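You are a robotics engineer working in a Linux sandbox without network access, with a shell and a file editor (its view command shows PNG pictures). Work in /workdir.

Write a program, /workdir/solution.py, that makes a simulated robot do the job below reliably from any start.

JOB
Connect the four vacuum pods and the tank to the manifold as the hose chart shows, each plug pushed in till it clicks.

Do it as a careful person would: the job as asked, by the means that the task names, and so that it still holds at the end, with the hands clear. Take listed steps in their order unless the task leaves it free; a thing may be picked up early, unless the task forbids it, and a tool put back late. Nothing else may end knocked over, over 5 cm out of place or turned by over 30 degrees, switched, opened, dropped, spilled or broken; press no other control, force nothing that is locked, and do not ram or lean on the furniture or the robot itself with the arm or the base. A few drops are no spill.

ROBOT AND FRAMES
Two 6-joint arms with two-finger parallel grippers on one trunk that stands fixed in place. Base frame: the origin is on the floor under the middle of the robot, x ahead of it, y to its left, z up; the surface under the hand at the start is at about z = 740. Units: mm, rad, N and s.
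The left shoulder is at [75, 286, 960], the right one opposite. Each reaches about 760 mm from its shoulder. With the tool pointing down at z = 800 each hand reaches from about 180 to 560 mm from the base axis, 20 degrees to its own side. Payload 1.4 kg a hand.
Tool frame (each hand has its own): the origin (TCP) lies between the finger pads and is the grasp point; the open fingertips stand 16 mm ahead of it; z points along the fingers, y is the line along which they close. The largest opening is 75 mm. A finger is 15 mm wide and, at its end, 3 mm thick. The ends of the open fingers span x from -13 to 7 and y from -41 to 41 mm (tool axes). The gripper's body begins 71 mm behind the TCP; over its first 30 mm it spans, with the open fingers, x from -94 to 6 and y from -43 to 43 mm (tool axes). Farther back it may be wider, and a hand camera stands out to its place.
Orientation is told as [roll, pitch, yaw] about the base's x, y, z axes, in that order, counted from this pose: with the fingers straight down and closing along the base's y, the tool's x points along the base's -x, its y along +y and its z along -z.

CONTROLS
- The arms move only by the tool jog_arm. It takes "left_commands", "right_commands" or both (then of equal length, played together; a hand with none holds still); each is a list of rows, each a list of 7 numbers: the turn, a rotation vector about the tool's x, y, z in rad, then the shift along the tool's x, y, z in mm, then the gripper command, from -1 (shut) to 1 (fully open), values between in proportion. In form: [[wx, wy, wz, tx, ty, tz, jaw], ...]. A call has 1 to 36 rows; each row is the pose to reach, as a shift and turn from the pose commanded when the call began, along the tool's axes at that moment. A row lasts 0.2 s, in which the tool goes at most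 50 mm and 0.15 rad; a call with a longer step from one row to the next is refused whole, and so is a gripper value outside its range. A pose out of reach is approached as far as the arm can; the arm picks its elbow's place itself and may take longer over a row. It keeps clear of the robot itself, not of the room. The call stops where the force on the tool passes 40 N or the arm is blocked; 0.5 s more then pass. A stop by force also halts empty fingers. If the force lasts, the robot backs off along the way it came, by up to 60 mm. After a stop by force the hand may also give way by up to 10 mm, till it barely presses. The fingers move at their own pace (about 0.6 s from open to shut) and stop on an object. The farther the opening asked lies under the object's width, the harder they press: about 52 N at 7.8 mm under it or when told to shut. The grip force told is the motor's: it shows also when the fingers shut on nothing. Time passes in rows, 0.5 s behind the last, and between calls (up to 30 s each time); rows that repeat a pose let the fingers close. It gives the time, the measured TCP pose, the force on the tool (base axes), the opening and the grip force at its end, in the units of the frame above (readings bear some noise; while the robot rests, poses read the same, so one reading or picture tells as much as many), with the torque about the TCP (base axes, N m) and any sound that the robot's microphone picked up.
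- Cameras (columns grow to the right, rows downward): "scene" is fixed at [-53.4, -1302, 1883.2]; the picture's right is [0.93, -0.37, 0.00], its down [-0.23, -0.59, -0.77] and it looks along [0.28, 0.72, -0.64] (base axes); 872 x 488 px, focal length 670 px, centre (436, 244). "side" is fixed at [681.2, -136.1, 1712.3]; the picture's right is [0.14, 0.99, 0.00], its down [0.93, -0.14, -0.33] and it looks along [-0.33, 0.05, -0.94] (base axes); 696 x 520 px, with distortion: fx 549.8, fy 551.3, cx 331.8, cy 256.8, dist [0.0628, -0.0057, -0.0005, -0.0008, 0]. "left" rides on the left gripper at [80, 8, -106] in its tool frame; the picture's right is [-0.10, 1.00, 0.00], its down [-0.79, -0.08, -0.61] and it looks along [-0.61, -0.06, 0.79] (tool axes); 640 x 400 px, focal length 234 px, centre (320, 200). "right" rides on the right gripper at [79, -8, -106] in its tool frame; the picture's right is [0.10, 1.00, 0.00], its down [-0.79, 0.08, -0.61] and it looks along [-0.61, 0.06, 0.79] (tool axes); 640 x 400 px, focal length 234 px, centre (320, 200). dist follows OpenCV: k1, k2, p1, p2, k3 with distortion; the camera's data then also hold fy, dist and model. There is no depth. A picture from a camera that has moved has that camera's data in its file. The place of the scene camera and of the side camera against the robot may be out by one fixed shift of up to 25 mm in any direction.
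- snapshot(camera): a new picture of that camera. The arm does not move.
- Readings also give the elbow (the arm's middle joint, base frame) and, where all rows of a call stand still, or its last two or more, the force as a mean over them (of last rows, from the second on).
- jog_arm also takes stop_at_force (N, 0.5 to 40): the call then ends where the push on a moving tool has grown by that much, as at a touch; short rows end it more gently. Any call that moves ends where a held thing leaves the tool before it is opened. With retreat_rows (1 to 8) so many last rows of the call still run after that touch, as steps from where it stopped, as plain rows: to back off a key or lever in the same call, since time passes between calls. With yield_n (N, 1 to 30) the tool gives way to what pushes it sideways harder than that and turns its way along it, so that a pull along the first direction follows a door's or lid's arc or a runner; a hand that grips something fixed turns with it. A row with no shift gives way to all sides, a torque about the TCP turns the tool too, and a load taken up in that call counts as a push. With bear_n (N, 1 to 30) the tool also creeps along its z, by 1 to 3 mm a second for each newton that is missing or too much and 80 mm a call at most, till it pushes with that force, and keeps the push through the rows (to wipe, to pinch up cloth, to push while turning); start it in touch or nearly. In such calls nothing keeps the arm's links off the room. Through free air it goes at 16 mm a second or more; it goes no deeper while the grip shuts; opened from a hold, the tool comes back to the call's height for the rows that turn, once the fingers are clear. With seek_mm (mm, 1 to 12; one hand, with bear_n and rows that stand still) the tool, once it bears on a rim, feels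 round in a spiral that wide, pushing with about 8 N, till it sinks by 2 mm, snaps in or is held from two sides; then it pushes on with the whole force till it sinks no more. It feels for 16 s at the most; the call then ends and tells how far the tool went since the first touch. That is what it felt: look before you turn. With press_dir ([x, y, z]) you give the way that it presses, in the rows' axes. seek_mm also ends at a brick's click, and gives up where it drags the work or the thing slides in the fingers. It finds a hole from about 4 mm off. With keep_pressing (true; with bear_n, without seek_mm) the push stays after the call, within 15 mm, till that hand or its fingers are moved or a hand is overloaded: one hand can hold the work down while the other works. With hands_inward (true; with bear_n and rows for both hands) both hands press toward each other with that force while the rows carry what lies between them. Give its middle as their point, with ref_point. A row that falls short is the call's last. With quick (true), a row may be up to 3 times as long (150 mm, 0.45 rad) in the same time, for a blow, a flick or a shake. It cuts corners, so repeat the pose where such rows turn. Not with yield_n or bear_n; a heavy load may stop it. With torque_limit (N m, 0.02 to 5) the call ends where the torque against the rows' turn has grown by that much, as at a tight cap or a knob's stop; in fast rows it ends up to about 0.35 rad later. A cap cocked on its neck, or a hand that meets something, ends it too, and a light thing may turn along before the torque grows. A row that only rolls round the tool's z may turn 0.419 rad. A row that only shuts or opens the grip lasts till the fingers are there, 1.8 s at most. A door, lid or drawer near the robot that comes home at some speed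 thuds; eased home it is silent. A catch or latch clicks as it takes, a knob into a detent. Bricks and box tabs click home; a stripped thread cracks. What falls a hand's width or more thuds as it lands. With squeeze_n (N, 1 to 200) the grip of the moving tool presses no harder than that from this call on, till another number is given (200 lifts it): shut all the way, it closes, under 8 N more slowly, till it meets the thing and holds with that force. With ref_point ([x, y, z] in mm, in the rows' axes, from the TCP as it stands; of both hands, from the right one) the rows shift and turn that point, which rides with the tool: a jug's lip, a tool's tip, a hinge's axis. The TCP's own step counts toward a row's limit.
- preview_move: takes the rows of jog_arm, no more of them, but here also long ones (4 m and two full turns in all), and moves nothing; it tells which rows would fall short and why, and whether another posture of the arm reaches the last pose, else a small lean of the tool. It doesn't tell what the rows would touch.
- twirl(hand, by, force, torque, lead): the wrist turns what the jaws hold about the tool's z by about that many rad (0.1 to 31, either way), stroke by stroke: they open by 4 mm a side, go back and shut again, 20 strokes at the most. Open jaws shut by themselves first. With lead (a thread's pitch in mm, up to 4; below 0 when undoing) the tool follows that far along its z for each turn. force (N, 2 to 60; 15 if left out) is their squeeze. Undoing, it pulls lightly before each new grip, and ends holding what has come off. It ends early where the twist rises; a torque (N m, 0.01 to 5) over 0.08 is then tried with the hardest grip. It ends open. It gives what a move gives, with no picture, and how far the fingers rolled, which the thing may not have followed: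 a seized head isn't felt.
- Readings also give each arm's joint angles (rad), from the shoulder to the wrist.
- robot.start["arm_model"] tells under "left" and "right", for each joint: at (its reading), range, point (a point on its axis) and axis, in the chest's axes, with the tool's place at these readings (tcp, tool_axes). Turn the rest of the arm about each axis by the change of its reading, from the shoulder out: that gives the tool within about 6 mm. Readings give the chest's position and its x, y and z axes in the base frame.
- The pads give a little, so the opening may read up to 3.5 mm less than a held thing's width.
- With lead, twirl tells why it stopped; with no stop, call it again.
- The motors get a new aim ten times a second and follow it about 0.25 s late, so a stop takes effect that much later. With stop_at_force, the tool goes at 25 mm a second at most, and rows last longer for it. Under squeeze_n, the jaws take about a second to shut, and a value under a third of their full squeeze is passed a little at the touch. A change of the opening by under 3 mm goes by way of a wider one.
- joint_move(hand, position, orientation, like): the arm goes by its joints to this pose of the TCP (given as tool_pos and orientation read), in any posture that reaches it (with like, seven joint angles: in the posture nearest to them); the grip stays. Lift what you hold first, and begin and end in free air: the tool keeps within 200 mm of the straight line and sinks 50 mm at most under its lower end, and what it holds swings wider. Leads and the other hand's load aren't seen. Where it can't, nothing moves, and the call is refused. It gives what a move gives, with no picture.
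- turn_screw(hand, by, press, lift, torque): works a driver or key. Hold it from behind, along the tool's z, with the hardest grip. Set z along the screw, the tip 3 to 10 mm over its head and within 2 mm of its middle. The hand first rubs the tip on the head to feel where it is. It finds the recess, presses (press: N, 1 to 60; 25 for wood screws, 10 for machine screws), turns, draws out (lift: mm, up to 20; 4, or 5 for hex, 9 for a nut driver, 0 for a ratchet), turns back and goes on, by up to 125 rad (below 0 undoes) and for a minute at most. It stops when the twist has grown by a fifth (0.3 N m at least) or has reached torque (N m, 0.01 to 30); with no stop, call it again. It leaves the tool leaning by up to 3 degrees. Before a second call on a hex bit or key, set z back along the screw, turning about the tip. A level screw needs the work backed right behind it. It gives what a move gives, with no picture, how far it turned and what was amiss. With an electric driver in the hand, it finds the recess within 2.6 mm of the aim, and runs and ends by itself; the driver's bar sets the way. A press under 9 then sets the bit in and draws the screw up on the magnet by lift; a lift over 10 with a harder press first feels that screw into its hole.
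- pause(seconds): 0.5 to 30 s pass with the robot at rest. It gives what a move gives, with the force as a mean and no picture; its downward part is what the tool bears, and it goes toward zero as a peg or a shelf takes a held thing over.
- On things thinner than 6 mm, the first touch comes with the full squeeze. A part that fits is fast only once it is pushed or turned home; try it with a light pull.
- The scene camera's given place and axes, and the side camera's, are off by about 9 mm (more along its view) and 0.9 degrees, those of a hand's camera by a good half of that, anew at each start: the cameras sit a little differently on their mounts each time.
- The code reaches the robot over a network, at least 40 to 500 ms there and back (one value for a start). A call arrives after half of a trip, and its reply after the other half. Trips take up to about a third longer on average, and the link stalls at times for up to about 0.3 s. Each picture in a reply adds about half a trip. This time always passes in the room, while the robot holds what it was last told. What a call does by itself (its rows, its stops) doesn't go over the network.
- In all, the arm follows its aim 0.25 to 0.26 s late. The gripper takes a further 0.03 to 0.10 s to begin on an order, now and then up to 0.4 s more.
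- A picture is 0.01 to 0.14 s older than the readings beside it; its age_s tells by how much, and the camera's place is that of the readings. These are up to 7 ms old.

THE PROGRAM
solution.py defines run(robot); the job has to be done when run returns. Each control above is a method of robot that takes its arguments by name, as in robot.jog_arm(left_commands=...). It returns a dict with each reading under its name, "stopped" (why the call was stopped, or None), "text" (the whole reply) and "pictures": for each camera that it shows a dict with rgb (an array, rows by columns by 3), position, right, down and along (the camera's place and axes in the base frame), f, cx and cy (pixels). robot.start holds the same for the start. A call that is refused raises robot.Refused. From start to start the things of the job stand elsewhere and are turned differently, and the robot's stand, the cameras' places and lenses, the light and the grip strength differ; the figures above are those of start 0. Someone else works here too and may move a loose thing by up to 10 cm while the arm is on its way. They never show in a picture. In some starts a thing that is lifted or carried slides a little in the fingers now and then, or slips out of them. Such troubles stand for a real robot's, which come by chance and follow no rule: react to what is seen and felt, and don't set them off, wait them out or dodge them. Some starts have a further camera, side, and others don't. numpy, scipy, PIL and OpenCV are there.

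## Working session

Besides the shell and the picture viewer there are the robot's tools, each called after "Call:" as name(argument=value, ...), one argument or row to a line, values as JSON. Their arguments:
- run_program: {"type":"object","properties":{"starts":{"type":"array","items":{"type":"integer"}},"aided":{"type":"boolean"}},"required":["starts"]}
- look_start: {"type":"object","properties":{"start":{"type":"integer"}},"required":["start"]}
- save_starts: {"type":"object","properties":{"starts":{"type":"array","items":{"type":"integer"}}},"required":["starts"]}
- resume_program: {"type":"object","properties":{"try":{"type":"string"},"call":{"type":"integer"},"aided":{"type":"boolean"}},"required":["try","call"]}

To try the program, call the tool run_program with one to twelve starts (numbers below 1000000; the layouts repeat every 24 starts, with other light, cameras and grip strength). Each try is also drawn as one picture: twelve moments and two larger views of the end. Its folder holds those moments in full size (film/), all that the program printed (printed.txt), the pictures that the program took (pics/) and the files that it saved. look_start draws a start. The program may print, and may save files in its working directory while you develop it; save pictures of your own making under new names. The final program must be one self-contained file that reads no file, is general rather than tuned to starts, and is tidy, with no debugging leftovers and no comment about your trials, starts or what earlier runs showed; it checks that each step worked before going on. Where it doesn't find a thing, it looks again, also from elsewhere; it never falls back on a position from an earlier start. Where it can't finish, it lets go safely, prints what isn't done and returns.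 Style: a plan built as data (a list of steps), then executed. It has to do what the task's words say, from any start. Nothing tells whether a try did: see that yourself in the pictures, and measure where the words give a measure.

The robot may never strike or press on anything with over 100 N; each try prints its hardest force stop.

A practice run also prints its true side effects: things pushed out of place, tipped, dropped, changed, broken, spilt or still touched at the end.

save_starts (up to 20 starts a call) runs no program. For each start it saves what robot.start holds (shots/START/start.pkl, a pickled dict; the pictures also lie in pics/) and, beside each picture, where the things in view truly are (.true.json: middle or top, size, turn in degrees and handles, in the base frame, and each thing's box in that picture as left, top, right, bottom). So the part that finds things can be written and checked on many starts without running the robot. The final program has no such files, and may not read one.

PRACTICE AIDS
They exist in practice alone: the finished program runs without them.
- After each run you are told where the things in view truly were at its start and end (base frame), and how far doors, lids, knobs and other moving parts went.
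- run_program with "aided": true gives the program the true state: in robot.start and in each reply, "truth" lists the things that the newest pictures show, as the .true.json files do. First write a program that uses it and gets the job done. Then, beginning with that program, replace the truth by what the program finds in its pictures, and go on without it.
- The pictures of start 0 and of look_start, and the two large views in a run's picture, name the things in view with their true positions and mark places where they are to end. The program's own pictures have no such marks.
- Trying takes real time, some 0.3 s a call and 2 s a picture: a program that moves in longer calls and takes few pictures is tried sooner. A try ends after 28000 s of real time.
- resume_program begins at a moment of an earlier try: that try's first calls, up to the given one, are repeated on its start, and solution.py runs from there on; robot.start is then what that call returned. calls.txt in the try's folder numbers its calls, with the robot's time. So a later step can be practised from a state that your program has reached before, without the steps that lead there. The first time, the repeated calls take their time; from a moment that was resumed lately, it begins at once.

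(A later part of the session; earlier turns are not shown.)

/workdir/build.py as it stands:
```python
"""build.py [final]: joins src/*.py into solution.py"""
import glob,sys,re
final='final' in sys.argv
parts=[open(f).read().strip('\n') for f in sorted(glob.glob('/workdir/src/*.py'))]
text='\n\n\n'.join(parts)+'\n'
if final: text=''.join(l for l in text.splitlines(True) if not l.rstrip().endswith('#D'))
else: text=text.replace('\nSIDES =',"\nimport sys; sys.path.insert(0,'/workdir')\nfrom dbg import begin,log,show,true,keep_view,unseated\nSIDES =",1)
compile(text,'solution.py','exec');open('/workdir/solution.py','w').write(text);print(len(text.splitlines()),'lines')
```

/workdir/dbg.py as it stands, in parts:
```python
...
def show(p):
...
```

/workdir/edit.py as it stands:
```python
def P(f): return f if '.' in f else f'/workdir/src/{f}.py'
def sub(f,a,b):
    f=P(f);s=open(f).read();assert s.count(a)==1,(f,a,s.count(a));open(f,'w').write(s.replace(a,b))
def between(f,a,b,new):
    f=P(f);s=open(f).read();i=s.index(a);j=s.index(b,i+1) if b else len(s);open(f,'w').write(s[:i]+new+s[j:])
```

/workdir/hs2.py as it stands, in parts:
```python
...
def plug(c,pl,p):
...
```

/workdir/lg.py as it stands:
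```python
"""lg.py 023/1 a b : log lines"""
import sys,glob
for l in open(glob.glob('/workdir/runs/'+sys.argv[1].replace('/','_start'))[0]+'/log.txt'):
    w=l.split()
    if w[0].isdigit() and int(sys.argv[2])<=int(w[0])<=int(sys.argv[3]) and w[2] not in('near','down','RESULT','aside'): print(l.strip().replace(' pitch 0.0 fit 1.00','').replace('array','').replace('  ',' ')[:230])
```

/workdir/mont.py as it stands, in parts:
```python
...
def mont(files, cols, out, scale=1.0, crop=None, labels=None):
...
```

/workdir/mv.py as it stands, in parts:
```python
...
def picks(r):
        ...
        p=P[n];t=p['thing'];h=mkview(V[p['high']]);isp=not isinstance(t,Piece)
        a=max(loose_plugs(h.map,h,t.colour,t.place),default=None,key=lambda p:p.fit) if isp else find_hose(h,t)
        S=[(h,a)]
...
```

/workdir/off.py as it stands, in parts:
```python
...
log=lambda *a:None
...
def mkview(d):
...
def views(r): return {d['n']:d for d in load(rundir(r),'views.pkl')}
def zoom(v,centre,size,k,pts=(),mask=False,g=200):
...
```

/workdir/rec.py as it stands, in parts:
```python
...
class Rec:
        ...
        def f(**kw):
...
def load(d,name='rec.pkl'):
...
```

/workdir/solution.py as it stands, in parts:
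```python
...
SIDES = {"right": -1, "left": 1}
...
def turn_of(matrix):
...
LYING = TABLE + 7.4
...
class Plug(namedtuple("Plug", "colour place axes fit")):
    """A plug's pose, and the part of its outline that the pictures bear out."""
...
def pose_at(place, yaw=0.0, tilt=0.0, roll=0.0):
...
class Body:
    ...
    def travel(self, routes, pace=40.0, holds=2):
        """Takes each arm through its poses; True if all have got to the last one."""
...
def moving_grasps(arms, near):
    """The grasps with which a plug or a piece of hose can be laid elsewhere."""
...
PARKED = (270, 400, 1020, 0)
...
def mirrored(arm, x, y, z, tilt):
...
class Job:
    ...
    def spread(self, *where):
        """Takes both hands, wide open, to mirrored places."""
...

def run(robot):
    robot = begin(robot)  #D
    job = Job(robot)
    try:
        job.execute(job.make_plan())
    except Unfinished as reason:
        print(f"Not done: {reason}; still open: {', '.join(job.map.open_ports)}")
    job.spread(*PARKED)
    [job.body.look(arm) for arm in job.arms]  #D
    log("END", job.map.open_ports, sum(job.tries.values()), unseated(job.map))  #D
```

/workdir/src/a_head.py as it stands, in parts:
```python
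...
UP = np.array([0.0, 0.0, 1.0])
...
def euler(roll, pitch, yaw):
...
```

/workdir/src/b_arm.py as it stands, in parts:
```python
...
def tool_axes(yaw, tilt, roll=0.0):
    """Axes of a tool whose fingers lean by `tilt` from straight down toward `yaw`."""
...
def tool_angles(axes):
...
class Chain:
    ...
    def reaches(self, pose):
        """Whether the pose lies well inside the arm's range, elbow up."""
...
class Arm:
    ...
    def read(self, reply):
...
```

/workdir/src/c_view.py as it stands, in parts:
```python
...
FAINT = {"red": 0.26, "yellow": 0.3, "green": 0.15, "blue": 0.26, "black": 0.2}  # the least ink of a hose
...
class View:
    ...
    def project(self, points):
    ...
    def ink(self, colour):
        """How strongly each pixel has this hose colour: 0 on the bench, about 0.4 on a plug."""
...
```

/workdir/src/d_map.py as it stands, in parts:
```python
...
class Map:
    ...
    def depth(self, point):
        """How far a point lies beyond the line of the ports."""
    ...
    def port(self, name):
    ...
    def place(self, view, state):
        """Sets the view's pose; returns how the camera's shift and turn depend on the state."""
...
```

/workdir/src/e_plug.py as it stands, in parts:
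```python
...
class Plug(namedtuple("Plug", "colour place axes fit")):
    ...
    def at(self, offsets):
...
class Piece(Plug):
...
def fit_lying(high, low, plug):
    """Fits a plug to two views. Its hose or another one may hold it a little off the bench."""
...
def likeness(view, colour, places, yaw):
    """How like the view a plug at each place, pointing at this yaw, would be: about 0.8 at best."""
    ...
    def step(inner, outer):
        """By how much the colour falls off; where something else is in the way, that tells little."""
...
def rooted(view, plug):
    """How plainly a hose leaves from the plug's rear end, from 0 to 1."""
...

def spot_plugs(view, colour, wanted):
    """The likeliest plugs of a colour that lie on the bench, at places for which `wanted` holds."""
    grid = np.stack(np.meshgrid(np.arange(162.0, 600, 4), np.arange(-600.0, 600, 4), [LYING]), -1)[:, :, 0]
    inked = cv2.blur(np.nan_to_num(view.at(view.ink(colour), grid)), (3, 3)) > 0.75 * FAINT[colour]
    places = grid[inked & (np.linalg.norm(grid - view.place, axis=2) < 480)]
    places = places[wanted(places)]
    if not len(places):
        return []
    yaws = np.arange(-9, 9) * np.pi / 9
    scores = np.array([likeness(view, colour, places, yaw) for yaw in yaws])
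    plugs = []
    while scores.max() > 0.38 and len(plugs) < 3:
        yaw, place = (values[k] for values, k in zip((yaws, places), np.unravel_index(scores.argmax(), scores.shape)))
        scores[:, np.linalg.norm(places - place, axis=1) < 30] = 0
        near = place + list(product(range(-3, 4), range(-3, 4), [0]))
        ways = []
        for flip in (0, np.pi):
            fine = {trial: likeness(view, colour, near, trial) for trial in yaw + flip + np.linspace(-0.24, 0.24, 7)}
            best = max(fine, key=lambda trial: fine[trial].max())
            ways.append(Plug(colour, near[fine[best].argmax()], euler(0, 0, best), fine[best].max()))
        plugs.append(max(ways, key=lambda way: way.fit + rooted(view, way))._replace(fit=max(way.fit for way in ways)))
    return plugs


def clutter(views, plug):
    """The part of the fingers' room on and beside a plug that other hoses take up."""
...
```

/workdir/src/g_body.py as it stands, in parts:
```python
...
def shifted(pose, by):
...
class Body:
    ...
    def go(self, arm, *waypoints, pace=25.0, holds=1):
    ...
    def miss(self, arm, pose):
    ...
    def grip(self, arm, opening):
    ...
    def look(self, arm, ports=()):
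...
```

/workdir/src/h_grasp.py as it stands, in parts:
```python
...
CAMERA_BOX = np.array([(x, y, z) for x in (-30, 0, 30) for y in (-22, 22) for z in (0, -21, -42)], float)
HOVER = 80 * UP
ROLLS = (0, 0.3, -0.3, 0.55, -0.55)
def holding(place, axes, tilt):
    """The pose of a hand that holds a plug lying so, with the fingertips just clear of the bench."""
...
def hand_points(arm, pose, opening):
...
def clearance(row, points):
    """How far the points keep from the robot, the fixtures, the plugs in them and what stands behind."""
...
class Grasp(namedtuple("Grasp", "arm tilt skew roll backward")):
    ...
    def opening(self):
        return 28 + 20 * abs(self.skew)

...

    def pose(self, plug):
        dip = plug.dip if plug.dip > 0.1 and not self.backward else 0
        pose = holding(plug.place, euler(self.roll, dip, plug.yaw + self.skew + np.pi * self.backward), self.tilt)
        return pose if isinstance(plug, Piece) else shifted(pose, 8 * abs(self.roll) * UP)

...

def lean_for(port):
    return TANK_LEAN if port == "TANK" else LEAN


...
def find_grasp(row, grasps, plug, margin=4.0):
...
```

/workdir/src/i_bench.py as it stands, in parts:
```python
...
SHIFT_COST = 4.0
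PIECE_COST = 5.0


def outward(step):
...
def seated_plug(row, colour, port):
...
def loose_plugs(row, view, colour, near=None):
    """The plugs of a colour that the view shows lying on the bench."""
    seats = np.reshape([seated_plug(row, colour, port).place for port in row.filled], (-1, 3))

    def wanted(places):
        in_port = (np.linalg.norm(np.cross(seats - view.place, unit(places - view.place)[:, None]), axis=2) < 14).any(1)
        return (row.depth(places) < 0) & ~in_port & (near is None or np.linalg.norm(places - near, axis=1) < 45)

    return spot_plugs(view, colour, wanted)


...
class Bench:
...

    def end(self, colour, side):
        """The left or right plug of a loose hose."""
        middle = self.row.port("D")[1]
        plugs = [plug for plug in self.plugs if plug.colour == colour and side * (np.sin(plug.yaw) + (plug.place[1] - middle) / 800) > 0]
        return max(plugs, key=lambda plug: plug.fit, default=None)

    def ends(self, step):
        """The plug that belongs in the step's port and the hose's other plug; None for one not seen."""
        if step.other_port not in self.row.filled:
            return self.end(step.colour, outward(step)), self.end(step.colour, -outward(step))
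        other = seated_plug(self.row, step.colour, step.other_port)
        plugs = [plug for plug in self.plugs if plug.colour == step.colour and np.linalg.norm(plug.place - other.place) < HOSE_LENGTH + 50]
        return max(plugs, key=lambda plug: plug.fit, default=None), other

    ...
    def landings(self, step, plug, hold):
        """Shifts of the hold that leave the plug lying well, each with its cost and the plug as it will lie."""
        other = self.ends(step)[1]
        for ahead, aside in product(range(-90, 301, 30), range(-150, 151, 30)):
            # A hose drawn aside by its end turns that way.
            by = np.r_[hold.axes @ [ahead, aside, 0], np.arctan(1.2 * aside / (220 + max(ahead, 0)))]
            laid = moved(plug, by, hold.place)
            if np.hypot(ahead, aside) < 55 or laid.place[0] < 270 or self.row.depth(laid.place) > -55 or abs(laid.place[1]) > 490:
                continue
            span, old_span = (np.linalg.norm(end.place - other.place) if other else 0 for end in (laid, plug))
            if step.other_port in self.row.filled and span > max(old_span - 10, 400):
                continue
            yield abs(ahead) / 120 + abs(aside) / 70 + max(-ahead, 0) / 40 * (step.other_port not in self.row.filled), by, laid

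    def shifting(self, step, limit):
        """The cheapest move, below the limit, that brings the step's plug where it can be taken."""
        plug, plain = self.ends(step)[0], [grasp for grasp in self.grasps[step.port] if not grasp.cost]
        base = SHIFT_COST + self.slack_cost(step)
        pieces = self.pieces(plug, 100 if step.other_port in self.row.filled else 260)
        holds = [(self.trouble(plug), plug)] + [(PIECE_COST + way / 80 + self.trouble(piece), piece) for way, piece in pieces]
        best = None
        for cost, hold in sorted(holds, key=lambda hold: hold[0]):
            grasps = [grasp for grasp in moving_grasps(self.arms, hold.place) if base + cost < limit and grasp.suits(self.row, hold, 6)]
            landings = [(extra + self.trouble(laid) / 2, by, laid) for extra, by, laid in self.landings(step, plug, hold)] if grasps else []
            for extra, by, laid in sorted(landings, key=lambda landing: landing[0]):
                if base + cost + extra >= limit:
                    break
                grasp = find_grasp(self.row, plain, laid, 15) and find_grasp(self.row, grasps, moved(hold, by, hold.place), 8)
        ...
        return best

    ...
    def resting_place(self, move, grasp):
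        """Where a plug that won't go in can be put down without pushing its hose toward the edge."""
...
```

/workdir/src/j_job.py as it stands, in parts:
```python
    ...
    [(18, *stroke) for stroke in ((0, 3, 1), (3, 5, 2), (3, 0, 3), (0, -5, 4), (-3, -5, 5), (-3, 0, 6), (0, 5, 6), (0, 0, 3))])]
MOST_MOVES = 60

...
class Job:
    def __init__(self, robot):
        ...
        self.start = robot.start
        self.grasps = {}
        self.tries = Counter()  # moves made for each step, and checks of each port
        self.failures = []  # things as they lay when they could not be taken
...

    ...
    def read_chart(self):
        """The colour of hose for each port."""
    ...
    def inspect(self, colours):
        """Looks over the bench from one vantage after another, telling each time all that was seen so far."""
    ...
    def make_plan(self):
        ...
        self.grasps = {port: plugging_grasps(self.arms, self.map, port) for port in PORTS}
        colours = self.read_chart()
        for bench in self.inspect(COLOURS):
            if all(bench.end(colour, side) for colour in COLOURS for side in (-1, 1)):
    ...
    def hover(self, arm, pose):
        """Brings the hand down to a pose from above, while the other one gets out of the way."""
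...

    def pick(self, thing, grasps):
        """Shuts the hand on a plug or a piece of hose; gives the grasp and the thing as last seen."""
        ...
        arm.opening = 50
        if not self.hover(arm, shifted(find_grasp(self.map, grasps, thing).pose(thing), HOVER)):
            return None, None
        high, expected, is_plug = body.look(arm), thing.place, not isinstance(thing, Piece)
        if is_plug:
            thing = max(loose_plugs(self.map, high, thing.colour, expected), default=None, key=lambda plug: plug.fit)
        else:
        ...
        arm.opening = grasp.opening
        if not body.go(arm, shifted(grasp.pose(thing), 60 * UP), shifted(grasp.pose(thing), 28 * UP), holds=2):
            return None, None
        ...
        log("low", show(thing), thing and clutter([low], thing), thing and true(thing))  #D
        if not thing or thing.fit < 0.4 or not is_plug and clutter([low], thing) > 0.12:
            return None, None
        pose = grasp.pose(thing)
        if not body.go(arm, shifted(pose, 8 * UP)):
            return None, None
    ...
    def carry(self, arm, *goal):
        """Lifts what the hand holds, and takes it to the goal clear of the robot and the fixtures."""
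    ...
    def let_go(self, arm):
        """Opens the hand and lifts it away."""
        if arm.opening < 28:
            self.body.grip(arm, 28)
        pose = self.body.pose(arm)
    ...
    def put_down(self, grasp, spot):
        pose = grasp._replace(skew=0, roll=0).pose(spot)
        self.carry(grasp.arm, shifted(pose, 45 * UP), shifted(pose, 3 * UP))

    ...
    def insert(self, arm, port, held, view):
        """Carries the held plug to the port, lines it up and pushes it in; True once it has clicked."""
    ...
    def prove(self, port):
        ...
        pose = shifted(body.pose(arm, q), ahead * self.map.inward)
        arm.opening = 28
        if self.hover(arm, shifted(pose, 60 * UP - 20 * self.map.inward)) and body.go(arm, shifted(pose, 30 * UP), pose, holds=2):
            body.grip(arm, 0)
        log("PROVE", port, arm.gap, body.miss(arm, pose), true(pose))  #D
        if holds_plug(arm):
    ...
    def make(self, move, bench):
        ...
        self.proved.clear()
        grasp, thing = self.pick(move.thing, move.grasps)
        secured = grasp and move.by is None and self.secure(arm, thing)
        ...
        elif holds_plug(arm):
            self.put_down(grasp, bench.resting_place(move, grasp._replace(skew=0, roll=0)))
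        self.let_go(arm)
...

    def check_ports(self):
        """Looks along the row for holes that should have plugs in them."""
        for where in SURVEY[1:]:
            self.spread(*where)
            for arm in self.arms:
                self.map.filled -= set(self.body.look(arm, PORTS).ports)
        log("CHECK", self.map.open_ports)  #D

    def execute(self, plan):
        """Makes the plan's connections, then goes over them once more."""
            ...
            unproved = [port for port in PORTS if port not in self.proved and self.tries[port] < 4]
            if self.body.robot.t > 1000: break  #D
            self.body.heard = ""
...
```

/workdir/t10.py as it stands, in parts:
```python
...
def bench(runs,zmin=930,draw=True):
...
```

View /workdir/v/a.png

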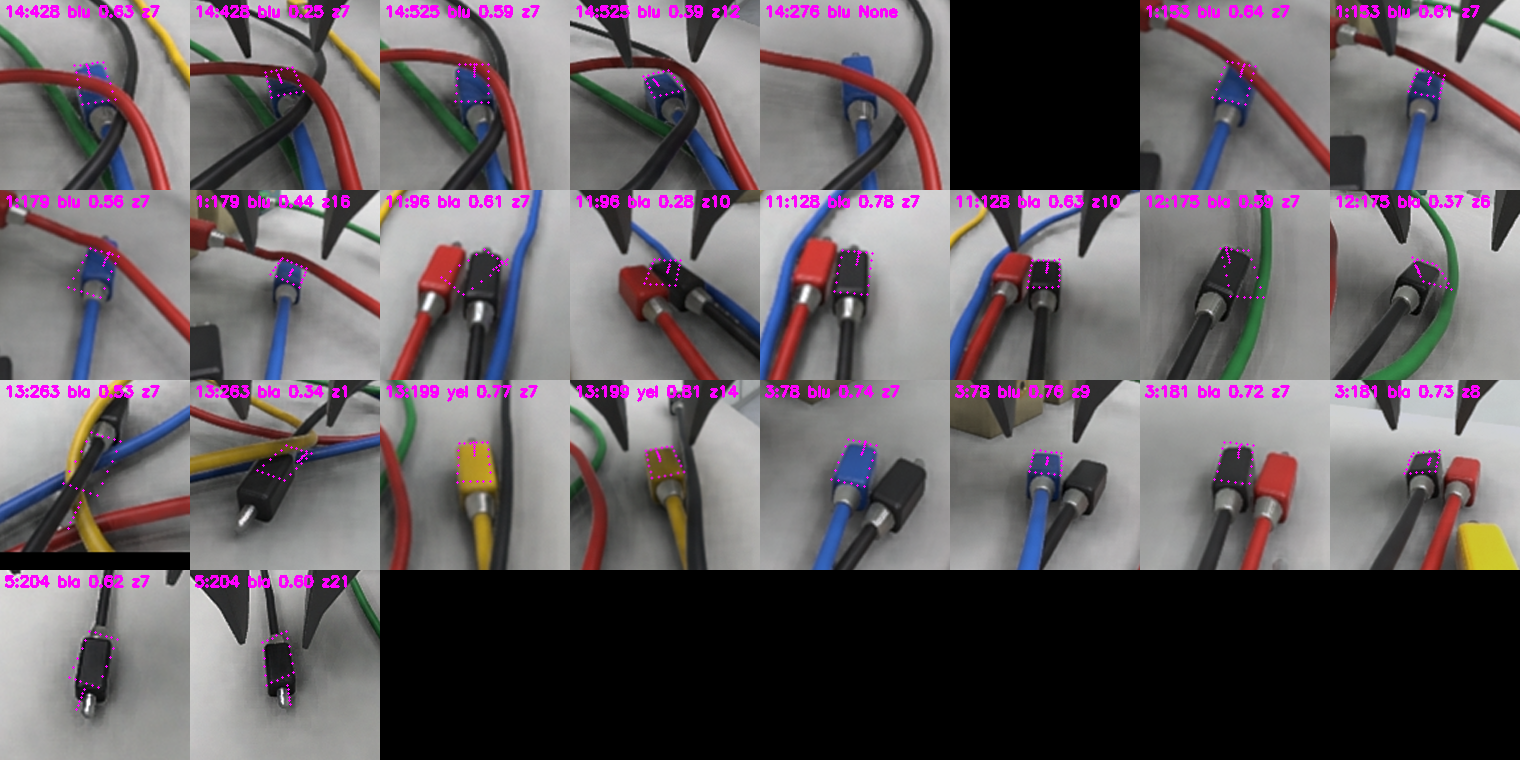

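```bash
cd /workdir && for a in "14 477 490" "17 147 160" "17 213 226" "19 48 62"; do set -- $a; python lg.py 026/$1 $2 $3 | grep " low\|grip\|down" | cut -c1-200; done; cat > hg.py <<'EOF'
"""hg.py 026/1:n,n : crop round the fingertips (upright)"""
from off import *
ims=[];lab=[]
for a in sys.argv[1:]:
    r,ns=a.split(':');V=views(r.replace('/','_start'))
    for n in map(int,ns.split(',')):
        n=min(m for m in V if m>=n);v=mkview(V[n]);c=v.project(v.tool_place+v.tool_axes@[0,0,12])
        ims.append(zoom(v,c,(84,100),2.2)[::-1,::-1].copy());lab.append('%s:%d'%(r[4:],n))
mont(ims,lab,8) if False else None
for im,l in zip(ims,lab): cv2.putText(im,l,(2,12),0,.45,(255,0,255),1)
while len(ims)%8: ims.append(0*ims[0])
cv2.imwrite('v/a.png',np.vstack([np.hstack(ims[k:k+8]) for k in range(0,len(ims),8)]))
EOF
python hg.py 026/14:481,483,488 026/17:151,153,158,217,219,224 026/19:52,54,59 026/1:459,461,466,473
```

```text
481 900 low yellow [270.4 -60.9 747.6] yaw -98.6 pitch 2.3 fit 0.83 0.21 TRUE 283 -53 747 t90
486 906 grip yellow [-0.3 -0.0 18.1] yaw -180.0 pitch 33.1 fit 0.83 -> yellow [ 7.7 -0.4 13.2] yaw 180.0 pitch 35.8 fit 0.25 root 1.00 -10.55
490 910 regrip yellow [ 7.8 -0.3 13.5] yaw 180.0 pitch 37.1 fit 0.24 -10.11
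151 208 low blue [ 349.6 -269.4 748.5] yaw -64.3 pitch -2.3 fit 0.55 0.33 TRUE 361 -264 747 t90
156 212 grip blue [ 1.4 -0.0 15.1] yaw -180.0 pitch 38.6 fit 0.55 -> blue [-7.4 -0.1 20.8] yaw 180.0 pitch 38.1 fit 0.26 root 0.88 6.69
160 216 regrip blue [6.6 0.1 0.3] yaw 180.0 pitch 41.6 fit 0.06 -16.70
217 299 low black [244.8 -36.8 749.2] yaw 97.6 pitch 2.7 fit 0.78 0.24 TRUE 248 -36 747 t90
222 304 grip black [ 0.1 0.0 14.4] yaw -180.0 pitch 33.4 fit 0.78 -> black [ 6.7 0.7 12.5] yaw 180.0 pitch 34.1 fit 0.28 root 1.00 -10.47
226 308 regrip black [ 7.4 -0.5 10.4] yaw 180.0 pitch 34.1 fit 0.27 -12.30
52 84 low black [371.6 -24.3 749.9] yaw 71.1 pitch 0.1 fit 0.70 0.21 TRUE 392 -23 748 t88
57 88 grip black [-0.7 0.0 15.0] yaw -180.0 pitch 35.2 fit 0.70 -> black [8.9 2.9 8.0] yaw 180.0 pitch 35.4 fit 0.07 root 0.55 -14.65
61 91 regrip black [7.3 6.2 8.2] yaw 180.0 pitch 35.7 fit 0.08 -13.10
```

View /workdir/v/a.png

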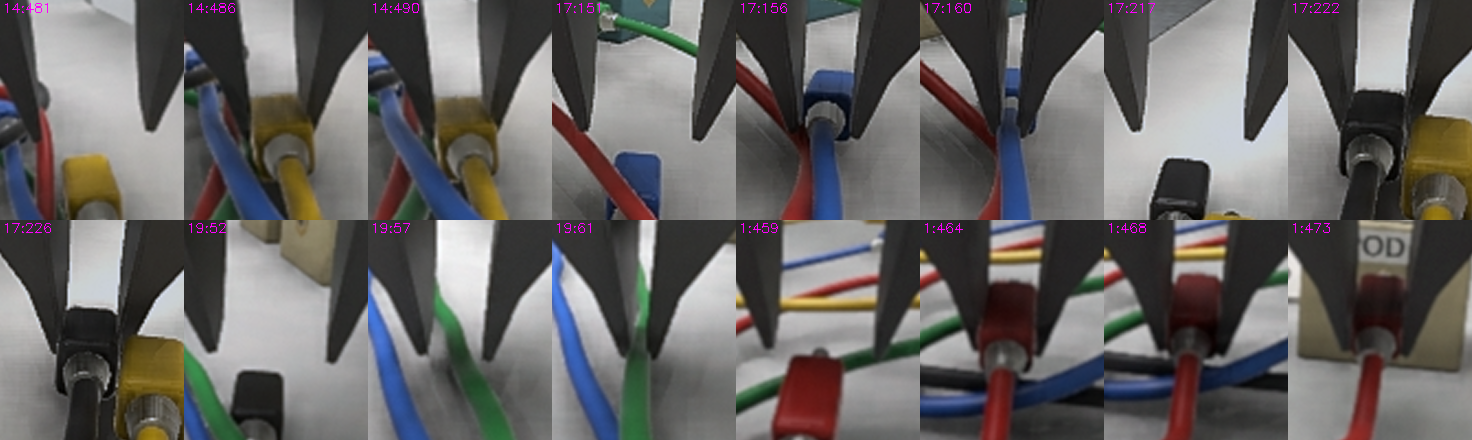

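```bash
cd /workdir && cat > t41.py <<'EOF'
from off import *
import pickle
CH={'green':('POD 4','C'),'blue':('POD 2','D'),'red':('POD 3','A'),'black':('TANK','IN'),'yellow':('POD 1','B')}
def truth_in_map(dd):
    x,y,a=dd['state'][36:];rx=min((420,470,520),key=lambda k:abs(k-x));ry=min((-125,-75,-25,25,75,125),key=lambda k:abs(k-y+x*a))
    return [(t['name'].split()[0],np.r_[x,y,0]+euler(0,0,a)@(np.array(t['centre'])-[rx,ry,0])) for t in dd['truth'] if 'plug' in t['name']]
if __name__=='__main__':
  R=[];k=int(sys.argv[1])
  for d in sorted(glob.glob('runs/026*'))[k::2]:
    V=views('/workdir/'+d)
    for n,dd in V.items():
        if dd['gap']<70 or n<14 or not dd['truth'] or abs(tool_angles(dd['tool_axes'])[1])>.25: continue
        v=mkview(dd);T=truth_in_map(dd)
        for c,ps in CH.items():
            if all(p in v.map.filled for p in ps) or (c!='black' and n%2): continue
            for p in loose_plugs(v.map,v,c):
                if p.fit<.5: continue
                dist=min([np.linalg.norm((q-p.place)[:2]) for cc,q in T if cc==c]+[999])
                back=p._replace(axes=euler(0,0,p.yaw+np.pi))
                ahead=p.at(np.array([[(27+w*np.cos(a),w*np.sin(a)+s+27*np.tan(a)*.5,-2) for w in(0,6,12,18)] for a in np.linspace(-.5,.5,5) for s in(-2.5,0,2.5)]))
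                on=np.nan_to_num(np.minimum(v.at(v.ink(c),ahead)/FAINT[c],1.5))
                R.append((d[5:],n,c,p.fit,dist,rooted(v,p),rooted(v,back),on.mean(1).max(),v.map.depth(p.place),*p.place[:2]))
  pickle.dump(R,open(f'ph{k}.pkl','wb'))
EOF
(OMP_NUM_THREADS=1 python t41.py 0 & OMP_NUM_THREADS=1 python t41.py 1; wait); cat > t42.py <<'EOF'
import pickle,numpy as np
np.set_printoptions(precision=2,suppress=True,linewidth=200)
R=pickle.load(open('ph0.pkl','rb'))+pickle.load(open('ph1.pkl','rb'))
for black in(True,False):
    A=np.array([r[3:] for r in R if (r[2]=='black')==black]);t=A[:,1]<16;f=A[:,1]>28
    print('black' if black else 'colour',t.sum(),f.sum(),'fit>.57: true',(t&(A[:,0]>.57)).sum(),'false',(f&(A[:,0]>.57)).sum(),'off table',(f&(A[:,0]>.57)&(A[:,5]<-295)).sum(),'min depth true',A[t,5].min())
    for name,k in(('fit',0),('root',2),('back',3),('on',4)):
        print(' ',name,np.percentile(A[t&(A[:,0]>.57),k],[1,5,25,50,75,95,99]),np.percentile(A[f&(A[:,0]>.57),k],[1,5,25,50,75,95,99]))
    for w in(0,.1,.2,.3):
        s=A[:,0]-w*np.maximum(A[:,3]-.5,0)-w*np.maximum(.8-A[:,2],0)-(A[:,5]<-295)
        print('  ',w,[(th,int((t&(s>th)).sum()),int((f&(s>th)).sum())) for th in(.5,.53,.55,.57,.6)])
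EOF
python t42.py
```

```text
black 370 455 fit>.57: true 348 false 56 off table 7 min depth true -264.00864426469633
  fit [0.59 0.62 0.72 0.79 0.81 0.81 0.81] [0.57 0.57 0.58 0.58 0.59 0.62 0.64]
  root [0.51 0.72 1.   1.   1.   1.   1.  ] [0.22 0.43 0.91 0.96 1.   1.   1.  ]
  back [0.   0.   0.   0.04 0.15 0.45 0.84] [0.14 0.17 0.33 0.6  0.88 1.   1.  ]
  on [0.   0.   0.   0.   0.06 0.5  1.05] [0.01 0.04 0.43 1.12 1.37 1.5  1.5 ]
   0 [(0.5, 370, 442), (0.53, 354, 219), (0.55, 352, 104), (0.57, 348, 49), (0.6, 341, 7)]
   0.1 [(0.5, 361, 297), (0.53, 351, 106), (0.55, 347, 52), (0.57, 345, 19), (0.6, 337, 4)]
   0.2 [(0.5, 353, 219), (0.53, 348, 72), (0.55, 344, 29), (0.57, 340, 14), (0.6, 335, 2)]
   0.3 [(0.5, 350, 180), (0.53, 344, 62), (0.55, 341, 27), (0.57, 339, 13), (0.6, 331, 2)]
colour 637 563 fit>.57: true 610 false 45 off table 0 min depth true -279.9808000741634
  fit [0.58 0.6  0.65 0.71 0.77 0.84 0.85] [0.57 0.57 0.58 0.58 0.6  0.61 0.62]
  root [0.3  0.52 1.   1.   1.   1.   1.  ] [0.62 0.69 0.89 0.96 1.   1.   1.  ]
  back [0.   0.   0.01 0.02 0.08 0.27 0.3 ] [0.16 0.2  0.52 0.68 0.87 1.   1.  ]
  on [0.   0.   0.   0.01 0.02 0.05 0.2 ] [0.   0.01 0.75 1.16 1.37 1.5  1.5 ]
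   0 [(0.5, 637, 563), (0.53, 630, 252), (0.55, 616, 110), (0.57, 610, 45), (0.6, 580, 7)]
   0.1 [(0.5, 632, 424), (0.53, 626, 186), (0.55, 614, 74), (0.57, 609, 18), (0.6, 560, 1)]
   0.2 [(0.5, 629, 359), (0.53, 620, 159), (0.55, 601, 50), (0.57, 584, 13), (0.6, 548, 1)]
   0.3 [(0.5, 620, 328), (0.53, 604, 137), (0.55, 585, 43), (0.57, 574, 11), (0.6, 538, 1)]
```

```bash
cd /workdir && cat >> t42.py <<'EOF'
print()
A=np.array([r[3:] for r in R]);t=A[:,1]<16;f=A[:,1]>28
for b0 in(.2,.3):
  for w in(.1,.2,.4):
    s=A[:,0]-w*np.maximum(A[:,3]-b0,0)-(A[:,5]<-300)
    print('  ',b0,w,[(th,int((t&(s>th)).sum()),int((f&(s>th)).sum())) for th in(.5,.53,.55,.57,.6)])
EOF
python t42.py | tail -6
```

```text
   0.2 0.1 [(0.5, 993, 481), (0.53, 978, 157), (0.55, 963, 57), (0.57, 951, 18), (0.6, 906, 2)]
   0.2 0.2 [(0.5, 984, 258), (0.53, 972, 82), (0.55, 956, 28), (0.57, 942, 9), (0.6, 901, 2)]
   0.2 0.4 [(0.5, 973, 128), (0.53, 957, 47), (0.55, 940, 19), (0.57, 929, 7), (0.6, 884, 1)]
   0.3 0.1 [(0.5, 1000, 612), (0.53, 980, 247), (0.55, 965, 89), (0.57, 955, 26), (0.6, 912, 3)]
   0.3 0.2 [(0.5, 993, 435), (0.53, 975, 158), (0.55, 962, 61), (0.57, 949, 17), (0.6, 909, 2)]
   0.3 0.4 [(0.5, 986, 312), (0.53, 970, 124), (0.55, 955, 51), (0.57, 942, 15), (0.6, 904, 1)]
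```

```bash
cd /workdir && cat > /tmp/e4.py <<'EOF'
import sys; sys.path.insert(0,'/workdir')
from edit import *
# rolled approach
between('h_grasp','    def pose(self, plug):','def lean_for','''    def pose(self, plug, height=0.0):
        """The pose for taking the plug, or the one from which the fingers come down on it by that height."""
        dip = plug.dip if plug.dip > 0.1 and not self.backward else 0
        axes = euler(self.roll, dip, plug.yaw + self.skew + np.pi * self.backward)
        height += 0 if isinstance(plug, Piece) else 8 * abs(self.roll)
        return holding(plug.place + height * axes[:, 2], axes, self.tilt)

    def suits(self, row, plug, margin):
        pose = self.pose(plug)
        return (clearance(row, hand_points(self.arm, pose, self.opening)) > margin
                and self.arm.chain.reaches(pose) and self.arm.chain.reaches(self.pose(plug, HOVER)))


''')
sub('h_grasp','HOVER = 80 * UP','HOVER = 80.0')
sub('h_grasp','return 28 + 20 * abs(self.skew)','return 28 + 20 * abs(self.skew) + 8 * abs(self.roll)')
sub('j_job','shifted(find_grasp(self.map, grasps, thing).pose(thing), HOVER)','find_grasp(self.map, grasps, thing).pose(thing, HOVER)')
sub('j_job','shifted(grasp.pose(thing), 60 * UP), shifted(grasp.pose(thing), 28 * UP)','grasp.pose(thing, 60), grasp.pose(thing, 28)')
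sub('j_job','if not body.go(arm, shifted(pose, 8 * UP)):','if not body.go(arm, grasp.pose(thing, 8)):')
sub('j_job','''        pose = grasp._replace(skew=0, roll=0).pose(spot)
        self.carry(grasp.arm, shifted(pose, 45 * UP), shifted(pose, 3 * UP))''','''        self.carry(grasp.arm, grasp.pose(spot, 45), grasp.pose(spot, 3))''')
sub('j_job','''            self.put_down(grasp, bench.resting_place(move, grasp._replace(skew=0, roll=0)))''','''            plain = grasp._replace(skew=0, roll=0)
            self.put_down(plain, bench.resting_place(move, plain))''')
# boldness
sub('j_job','def pick(self, thing, grasps):','def pick(self, thing, grasps, daring):')
sub('j_job','clutter([low], thing) > 0.12:','clutter([low], thing) > 0.1 + 0.03 * daring:')
sub('j_job','self.pick(move.thing, move.grasps)','self.pick(move.thing, move.grasps, self.tries[step])')
sub('i_bench','100 if step.other_port in self.row.filled else 260','180 if step.other_port in self.row.filled else 260')
# let go wider
sub('j_job','''        if arm.opening < 28:
            self.body.grip(arm, 28)''','''        if arm.opening < 32:
            self.body.grip(arm, 32)''')
# prove
between('j_job','        arm.opening = 28\n        if self.hover','        log("PROVE"','''        arm.opening = 40
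        down = self.hover(arm, shifted(pose, 60 * UP - 20 * self.map.inward))
        if down and all(body.go(arm, shifted(pose, height * UP), holds=2) for height in (24, 10, 0)) and np.linalg.norm(body.miss(arm, pose)) < 5:
            body.grip(arm, 0)
''')
between('j_job','    def check_ports','    def execute','''    def check_ports(self):
        """Looks along the row, and counts a port as open again if its plug is gone."""
        *_, bench = self.inspect([])
        self.map.filled -= {port for port in self.map.filled if bench.vacant(self.colours[port], port)}
        log("CHECK", self.map.open_ports)  #D

''')
sub('j_job','''        colours = self.read_chart()
''','''        colours = self.colours = self.read_chart()
''')
sub('j_job','''        self.grasps = {}
''','''        self.grasps, self.colours = {}, {}  # for each port
''')
sub('j_job','MOST_MOVES = 60','MOST_MOVES = 80')
sub('j_job','robot.t > 1000','robot.t > 1500')
between('i_bench','    def end(self','    def ends(self','''    def vacant(self, colour, port):
        """Whether most views show no plug of this colour in the port."""
        seat = seated_plug(self.row, colour, port)
        spines = seat.at(np.array([[(x, y, 3) for x in range(-8, 9, 4)] for y in range(-6, 7, 3)]))
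        shows = np.array([np.minimum(view.at(view.ink(colour), spines) / FAINT[colour], 1).mean(1).max()
                          for view in self.views if np.linalg.norm(view.place - seat.place) < 420])
        return np.sum(shows < 0.9) > np.sum(shows >= 0.9)

    def end(self, colour, side):
        """The left or right plug of a loose hose."""
        def leftness(plug):
            return np.sin(plug.yaw) + (plug.place[1] - self.row.port("D")[1]) / 800

        plugs = sorted((plug for plug in self.plugs if plug.colour == colour), key=lambda plug: -plug.fit)
        middles = [(leftness(plug) + leftness(plugs[0])) / 2 for plug in plugs
                   if plug.fit > 0.65 and np.linalg.norm(plug.place - plugs[0].place) > 30]
        middle = min(middles, key=abs, default=0)
        return next((plug for plug in plugs if side * (leftness(plug) - middle) > 0), None)

''')
between('i_bench','        for ahead, aside in product','            laid = moved','''        twists = (0, 0.8, -0.8) if hold is plug and abs(plug.yaw) > 2 else (0,)
        for ahead, aside, twist in product(range(-90, 301, 30), range(-150, 151, 30), twists):
            # A hose drawn aside by its end turns that way.
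            by = np.r_[hold.axes @ [ahead, aside, 0], np.arctan(1.2 * aside / (220 + max(ahead, 0))) + twist]
''')
sub('i_bench','''            yield abs(ahead) / 120 + abs(aside) / 70 + max(-ahead, 0) / 40 * (step.other_port not in self.row.filled), by, laid''',
'''            pushing = max(-ahead, 0) * (step.other_port not in self.row.filled)
            yield abs(ahead) / 120 + abs(aside) / 70 + 2 * abs(twist) + pushing / 40, by, laid''')
# phantoms
sub('e_plug','''        plugs.append(max(ways, key=lambda way: way.fit + rooted(view, way))._replace(fit=max(way.fit for way in ways)))
''','''        roots = np.array([rooted(view, way) for way in ways])
        fits = np.array([way.fit for way in ways])
        # Where a hose leaves from both ends, this is more likely a part of the hose.
        plugs.append(ways[np.argmax(fits + roots)]._replace(fit=fits.max() - 0.2 * max(roots.min() - 0.2, 0)))
''')
sub('i_bench','return (row.depth(places) < 0) & ~in_port & (near is None or np.linalg.norm(places - near, axis=1) < 45)','''on_bench = (-BENCH_DEPTH < row.depth(places)) & (row.depth(places) < 0)
        return on_bench & ~in_port & (near is None or np.linalg.norm(places - near.place, axis=1) < 45)''')
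sub('i_bench','PIECE_COST = 5.0\n','PIECE_COST = 5.0\nBENCH_DEPTH = 305.0  # from the row to the near edge\n')
sub('i_bench','return spot_plugs(view, colour, wanted)','return spot_plugs(view, colour, wanted, near)')
sub('e_plug','def spot_plugs(view, colour, wanted):','def spot_plugs(view, colour, wanted, expected):')
sub('e_plug','''    scores = np.array([likeness(view, colour, places, yaw) for yaw in yaws])
''','''    scores = np.array([likeness(view, colour, places, yaw) for yaw in yaws])
    if expected:
        scores -= 0.15 * np.sin(yaws - expected.yaw)[:, None] ** 2
''')
sub('j_job','''        high, expected, is_plug = body.look(arm), thing.place, not isinstance(thing, Piece)''','''        high, is_plug = body.look(arm), not isinstance(thing, Piece)''')
sub('j_job','thing.colour, expected), default','thing.colour, thing), default')
sub('mv.py','t.colour,t.place)','t.colour,t)')
EOF
python /tmp/e4.py && python build.py && python names.py; cat > t43.py <<'EOF'
"""high+low refit on all plug picks, against the log"""
from mv import *
import re
for d in sorted(glob.glob('runs/026*'))[int(sys.argv[1])::2]:
    r='026/'+d.split('start')[1];V=views('/workdir/'+d);P=picks(r);L=open(d+'/log.txt').read()
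    for n,p in P.items():
        t=p['thing']
        if isinstance(t,Piece) or 'high' not in p: continue
        h=mkview(V[p['high']]);a=max(loose_plugs(h.map,h,t.colour,t),default=None,key=lambda p:p.fit)
        if 'low' not in p: print(r,n,'nolow',show(a));continue
        m=re.search(r'\n%d \d+ low .*?yaw (\S+).*?fit (\S+)'%p['low'],L)
        b=a and fit_lying(h,mkview(V[p['low']]),a)
        if not b or abs(b.fit-float(m[2]))>.06: print(r,n,'was',m[1],m[2],'now',show(b))
EOF
(OMP_NUM_THREADS=1 python t43.py 0 & OMP_NUM_THREADS=1 python t43.py 1; wait)
```

```text
1568 lines
undefined set() unused set()
026/11 96 was 48.2 0.28 now black [311.25  74.56 751.58] yaw 85.7 pitch -0.1 fit 0.47
026/13 274 nolow black [339.00 -48.00 747.40] yaw -109.2 pitch 0.0 fit 0.55
026/23 157 nolow red [200.00  78.00 747.40] yaw 124.6 pitch 0.0 fit 0.40
026/5 272 nolow black [348.00 -13.00 747.40] yaw -80.0 pitch 0.0 fit 0.60
026/5 295 nolow black [356.00 -46.00 747.40] yaw 89.2 pitch 0.0 fit 0.52
026/5 304 nolow black [346.00 -13.00 747.40] yaw -84.6 pitch 0.0 fit 0.49
026/5 313 nolow black [ 368.00 -132.00  747.40] yaw 104.6 pitch 0.0 fit 0.56
026/5 322 nolow black [346.00  -8.00 747.40] yaw -80.0 pitch 0.0 fit 0.47
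026/5 331 nolow None
026/5 356 nolow None
026/5 479 nolow red [341.00  58.00 747.40] yaw -70.8 pitch 0.0 fit 0.64
026/5 535 was 124.9 0.30 now red [341.41  62.44 756.18] yaw -80.0 pitch -0.1 fit 0.38
026/1 534 nolow blue [421.00 186.00 747.40] yaw 9.2 pitch 0.0 fit 0.54
026/14 276 nolow None
```

```bash
cd /workdir && cat > exp/reach2.py <<'EOF'


def run(robot):
    import re,pickle
    job=Job(robot);job.map.state[36:38]=420,25;out=[]
    job.spread(*PARKED)
    for arm in job.arms:
      arm.opening=32
      job.body.travel({a:[pose_at([330,200*SIDES[a.side],900])] if a is arm else [mirrored(a,*PARKED)] for a in job.arms})
      o,oa=arm.chain.pose(arm.aim)
      if arm.side=='right': continue
      for y in(-120,0,110,180,300):
        for yaw in(90,-90,110,-70,70,-110):
          for x in(180,192,205,220):
            p=Plug('red',np.array([x,y,LYING]),euler(0,0,np.radians(yaw)),1)
            G=[g for g in moving_grasps([arm],p.place) if g.suits(job.map,p,6)]
            for g in G[:2]:
                poses=[shifted(g.pose(p,80),40*UP),g.pose(p,80),g.pose(p,55),g.pose(p,28),g.pose(p,0),shifted(g.pose(p,0),45*UP)]
                poses=[np.r_[320,200,900,poses[0][3]/2,0,0],np.r_[300,y,900,poses[0][3:]]]+poses
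                rows=[np.r_[turn_of(oa.T@tool_axes(*q[3:])),(q[:3]-o)@oa,-.15].tolist() for q in poses]
                try: r=robot.preview_move(left_commands=rows)
                except robot.Refused as e: out.append((x,y,yaw,g[1:],'REF '+str(e)));continue
                out.append((x,y,yaw,g[1:],r['text']))
    pickle.dump(out,open('reach.pkl','wb'))
EOF
python build.py final && cat exp/reach2.py >> solution.py && sed -i 's/^def run(robot):/def run(robot):/' solution.py && python -c "import ast;ast.parse(open('/workdir/solution.py').read())"
```

```text
1536 lines
```

Call:
run_program(
  starts=[1],
  aided=true,
)

```text
start 1: the program ran to its end; ended at 72 s after 165 calls; force stops 0; side effects: none; picture: runs/027_start1/film.png
truly, at the start (base frame, mm): red hose middle [320.0, 62.0, 747.0]; red hose plug middle [379.0, 317.0, 747.0], turned 80.0 degrees; red hose plug middle [263.0, -194.0, 747.0], turned -96.0 degrees; yellow hose middle [235.0, -84.0, 744.0]; yellow hose plug middle [206.0, 176.0, 747.0], turned 34.0 degrees; yellow hose plug middle [264.0, -345.0, 747.0], turned 155.0 degrees; green hose middle [366.0, -62.0, 744.0]; green hose plug middle [372.0, 199.0, 747.0], turned 100.0 degrees; green hose plug middle [363.0, -324.0, 747.0], turned 71.0 degrees; blue hose middle [333.0, -34.0, 744.0]; blue hose plug middle [315.0, 227.0, 747.0], turned 73.0 degrees; blue hose plug middle [320.0, -294.0, 747.0], turned 120.0 degrees; black hose middle [277.0, 89.0, 745.0]; black hose plug middle [279.0, 345.0, 747.0], turned 168.0 degrees; black hose plug middle [351.0, -158.0, 751.0], turned 22.0 degrees; hose chart middle [632.0, -49.0, 873.0], turned -78.0 degrees
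truly, at the end (base frame, mm): red hose middle [320.0, 62.0, 747.0]; red hose plug middle [379.0, 317.0, 747.0], turned 80.0 degrees; red hose plug middle [263.0, -194.0, 747.0], turned -96.0 degrees; yellow hose middle [235.0, -84.0, 744.0]; yellow hose plug middle [206.0, 176.0, 747.0], turned 34.0 degrees; yellow hose plug middle [264.0, -345.0, 747.0], turned 155.0 degrees; green hose middle [366.0, -62.0, 744.0]; green hose plug middle [372.0, 199.0, 747.0], turned 100.0 degrees; green hose plug middle [363.0, -324.0, 747.0], turned 71.0 degrees; blue hose middle [333.0, -34.0, 744.0]; blue hose plug middle [315.0, 227.0, 747.0], turned 73.0 degrees; blue hose plug middle [320.0, -294.0, 747.0], turned 120.0 degrees; black hose middle [277.0, 89.0, 745.0]; black hose plug middle [279.0, 345.0, 747.0], turned 168.0 degrees; black hose plug middle [351.0, -158.0, 751.0], turned 22.0 degrees; hose chart middle [632.0, -49.0, 873.0], turned -78.0 degrees
```

```bash
cd /workdir && python build.py && python - <<'EOF'
import pickle,re
O=pickle.load(open('runs/027_start1/reach.pkl','rb'));print(len(O));print(O[0][4][:400])
ok=0
for x,y,yaw,g,t in O:
    m=re.findall(r'row (\d+): ([^;]*); short by ([\d.]+) mm',t)
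    if not m and not t.startswith('REF'): ok+=1;continue
    print(x,y,yaw,g,[(a,b[-10:],c) for a,b,c in m] or t[:80])
print(ok)
import collections
print(sorted({(x,y,yaw) for x,y,yaw,g,t in O if x<200}))
EOF
```

```text
1568 lines
162
every row is in reach
205 -120 90 (0.15, 0, -0.3, True) [('2', ' shoulder)', '40.0')]
220 -120 90 (0.15, 0, -0.3, True) [('2', ' shoulder)', '40.0')]
205 -120 -90 (0.15, 0, -0.3, False) [('2', ' shoulder)', '40.0')]
220 -120 -90 (0.15, 0, -0.3, False) [('2', ' shoulder)', '40.0')]
192 -120 110 (0.15, 0, -0.55, True) [('2', ' shoulder)', '25.0')]
205 -120 110 (0.15, 0, -0.55, True) [('2', ' shoulder)', '25.0')]
220 -120 110 (0.15, 0, -0.3, True) [('2', ' shoulder)', '5.0')]
220 -120 110 (0.15, 0, -0.55, True) [('2', ' shoulder)', '25.0')]
192 -120 -70 (0.15, 0, -0.55, False) [('2', ' shoulder)', '25.0')]
205 -120 -70 (0.15, 0, -0.55, False) [('2', ' shoulder)', '25.0')]
220 -120 -70 (0.15, 0, -0.3, False) [('2', ' shoulder)', '5.0')]
220 -120 -70 (0.15, 0, -0.55, False) [('2', ' shoulder)', '25.0')]
192 0 90 (0.15, 0, -0.55, True) [('2', ' shoulder)', '13.0')]
192 0 -90 (0.15, 0, -0.55, False) [('2', ' shoulder)', '13.0')]
192 0 110 (-0.2, 0, -0.55, True) [('2', ' shoulder)', '52.0')]
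205 0 110 (-0.2, 0, -0.3, True) [('2', ' shoulder)', '25.0')]
220 0 110 (-0.2, 0, -0.3, True) [('2', ' shoulder)', '25.0')]
192 0 -70 (-0.2, 0, -0.55, False) [('2', ' shoulder)', '52.0')]
205 0 -70 (-0.2, 0, -0.3, False) [('2', ' shoulder)', '25.0')]
220 0 -70 (-0.2, 0, -0.3, False) [('2', ' shoulder)', '25.0')]
220 0 70 (-0.2, 0, 0.55, False) [('2', ' shoulder)', '33.0')]
220 0 -110 (-0.2, 0, 0.55, True) [('2', ' shoulder)', '33.0')]
192 110 110 (-0.2, 0, -0.55, True) [('2', ' shoulder)', '11.0')]
192 110 -70 (-0.2, 0, -0.55, False) [('2', ' shoulder)', '11.0')]
192 110 70 (0.15, 0, 0.55, False) [('2', ' shoulder)', '16.0')]
205 110 70 (0.15, 0, 0.55, False) [('2', ' shoulder)', '16.0')]
192 110 -110 (0.15, 0, 0.55, True) [('2', ' shoulder)', '16.0')]
205 110 -110 (0.15, 0, 0.55, True) [('2', ' shoulder)', '16.0')]
192 180 90 (0.15, 0, 0.55, False) [('2', ' shoulder)', '2.0')]
192 180 -90 (0.15, 0, 0.55, True) [('2', ' shoulder)', '2.0')]
192 180 70 (0.15, 0, 0.55, False) [('2', ' shoulder)', '2.0')]
205 180 70 (0.15, 0, 0.55, False) [('2', ' shoulder)', '2.0')]
192 180 -110 (0.15, 0, 0.55, True) [('2', ' shoulder)', '2.0')]
205 180 -110 (0.15, 0, 0.55, True) [('2', ' shoulder)', '2.0')]
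128
[(192, -120, -110), (192, -120, -90), (192, -120, -70), (192, -120, 70), (192, -120, 90), (192, -120, 110), (192, 0, -90), (192, 0, -70), (192, 0, 90), (192, 0, 110), (192, 110, -110), (192, 110, -90), (192, 110, -70), (192, 110, 70), (192, 110, 90), (192, 110, 110), (192, 180, -110), (192, 180, -90), (192, 180, -70), (192, 180, 70), (192, 180, 90), (192, 180, 110), (192, 300, -110), (192, 300, -90), (192, 300, -70), (192, 300, 70), (192, 300, 90), (192, 300, 110)]
```

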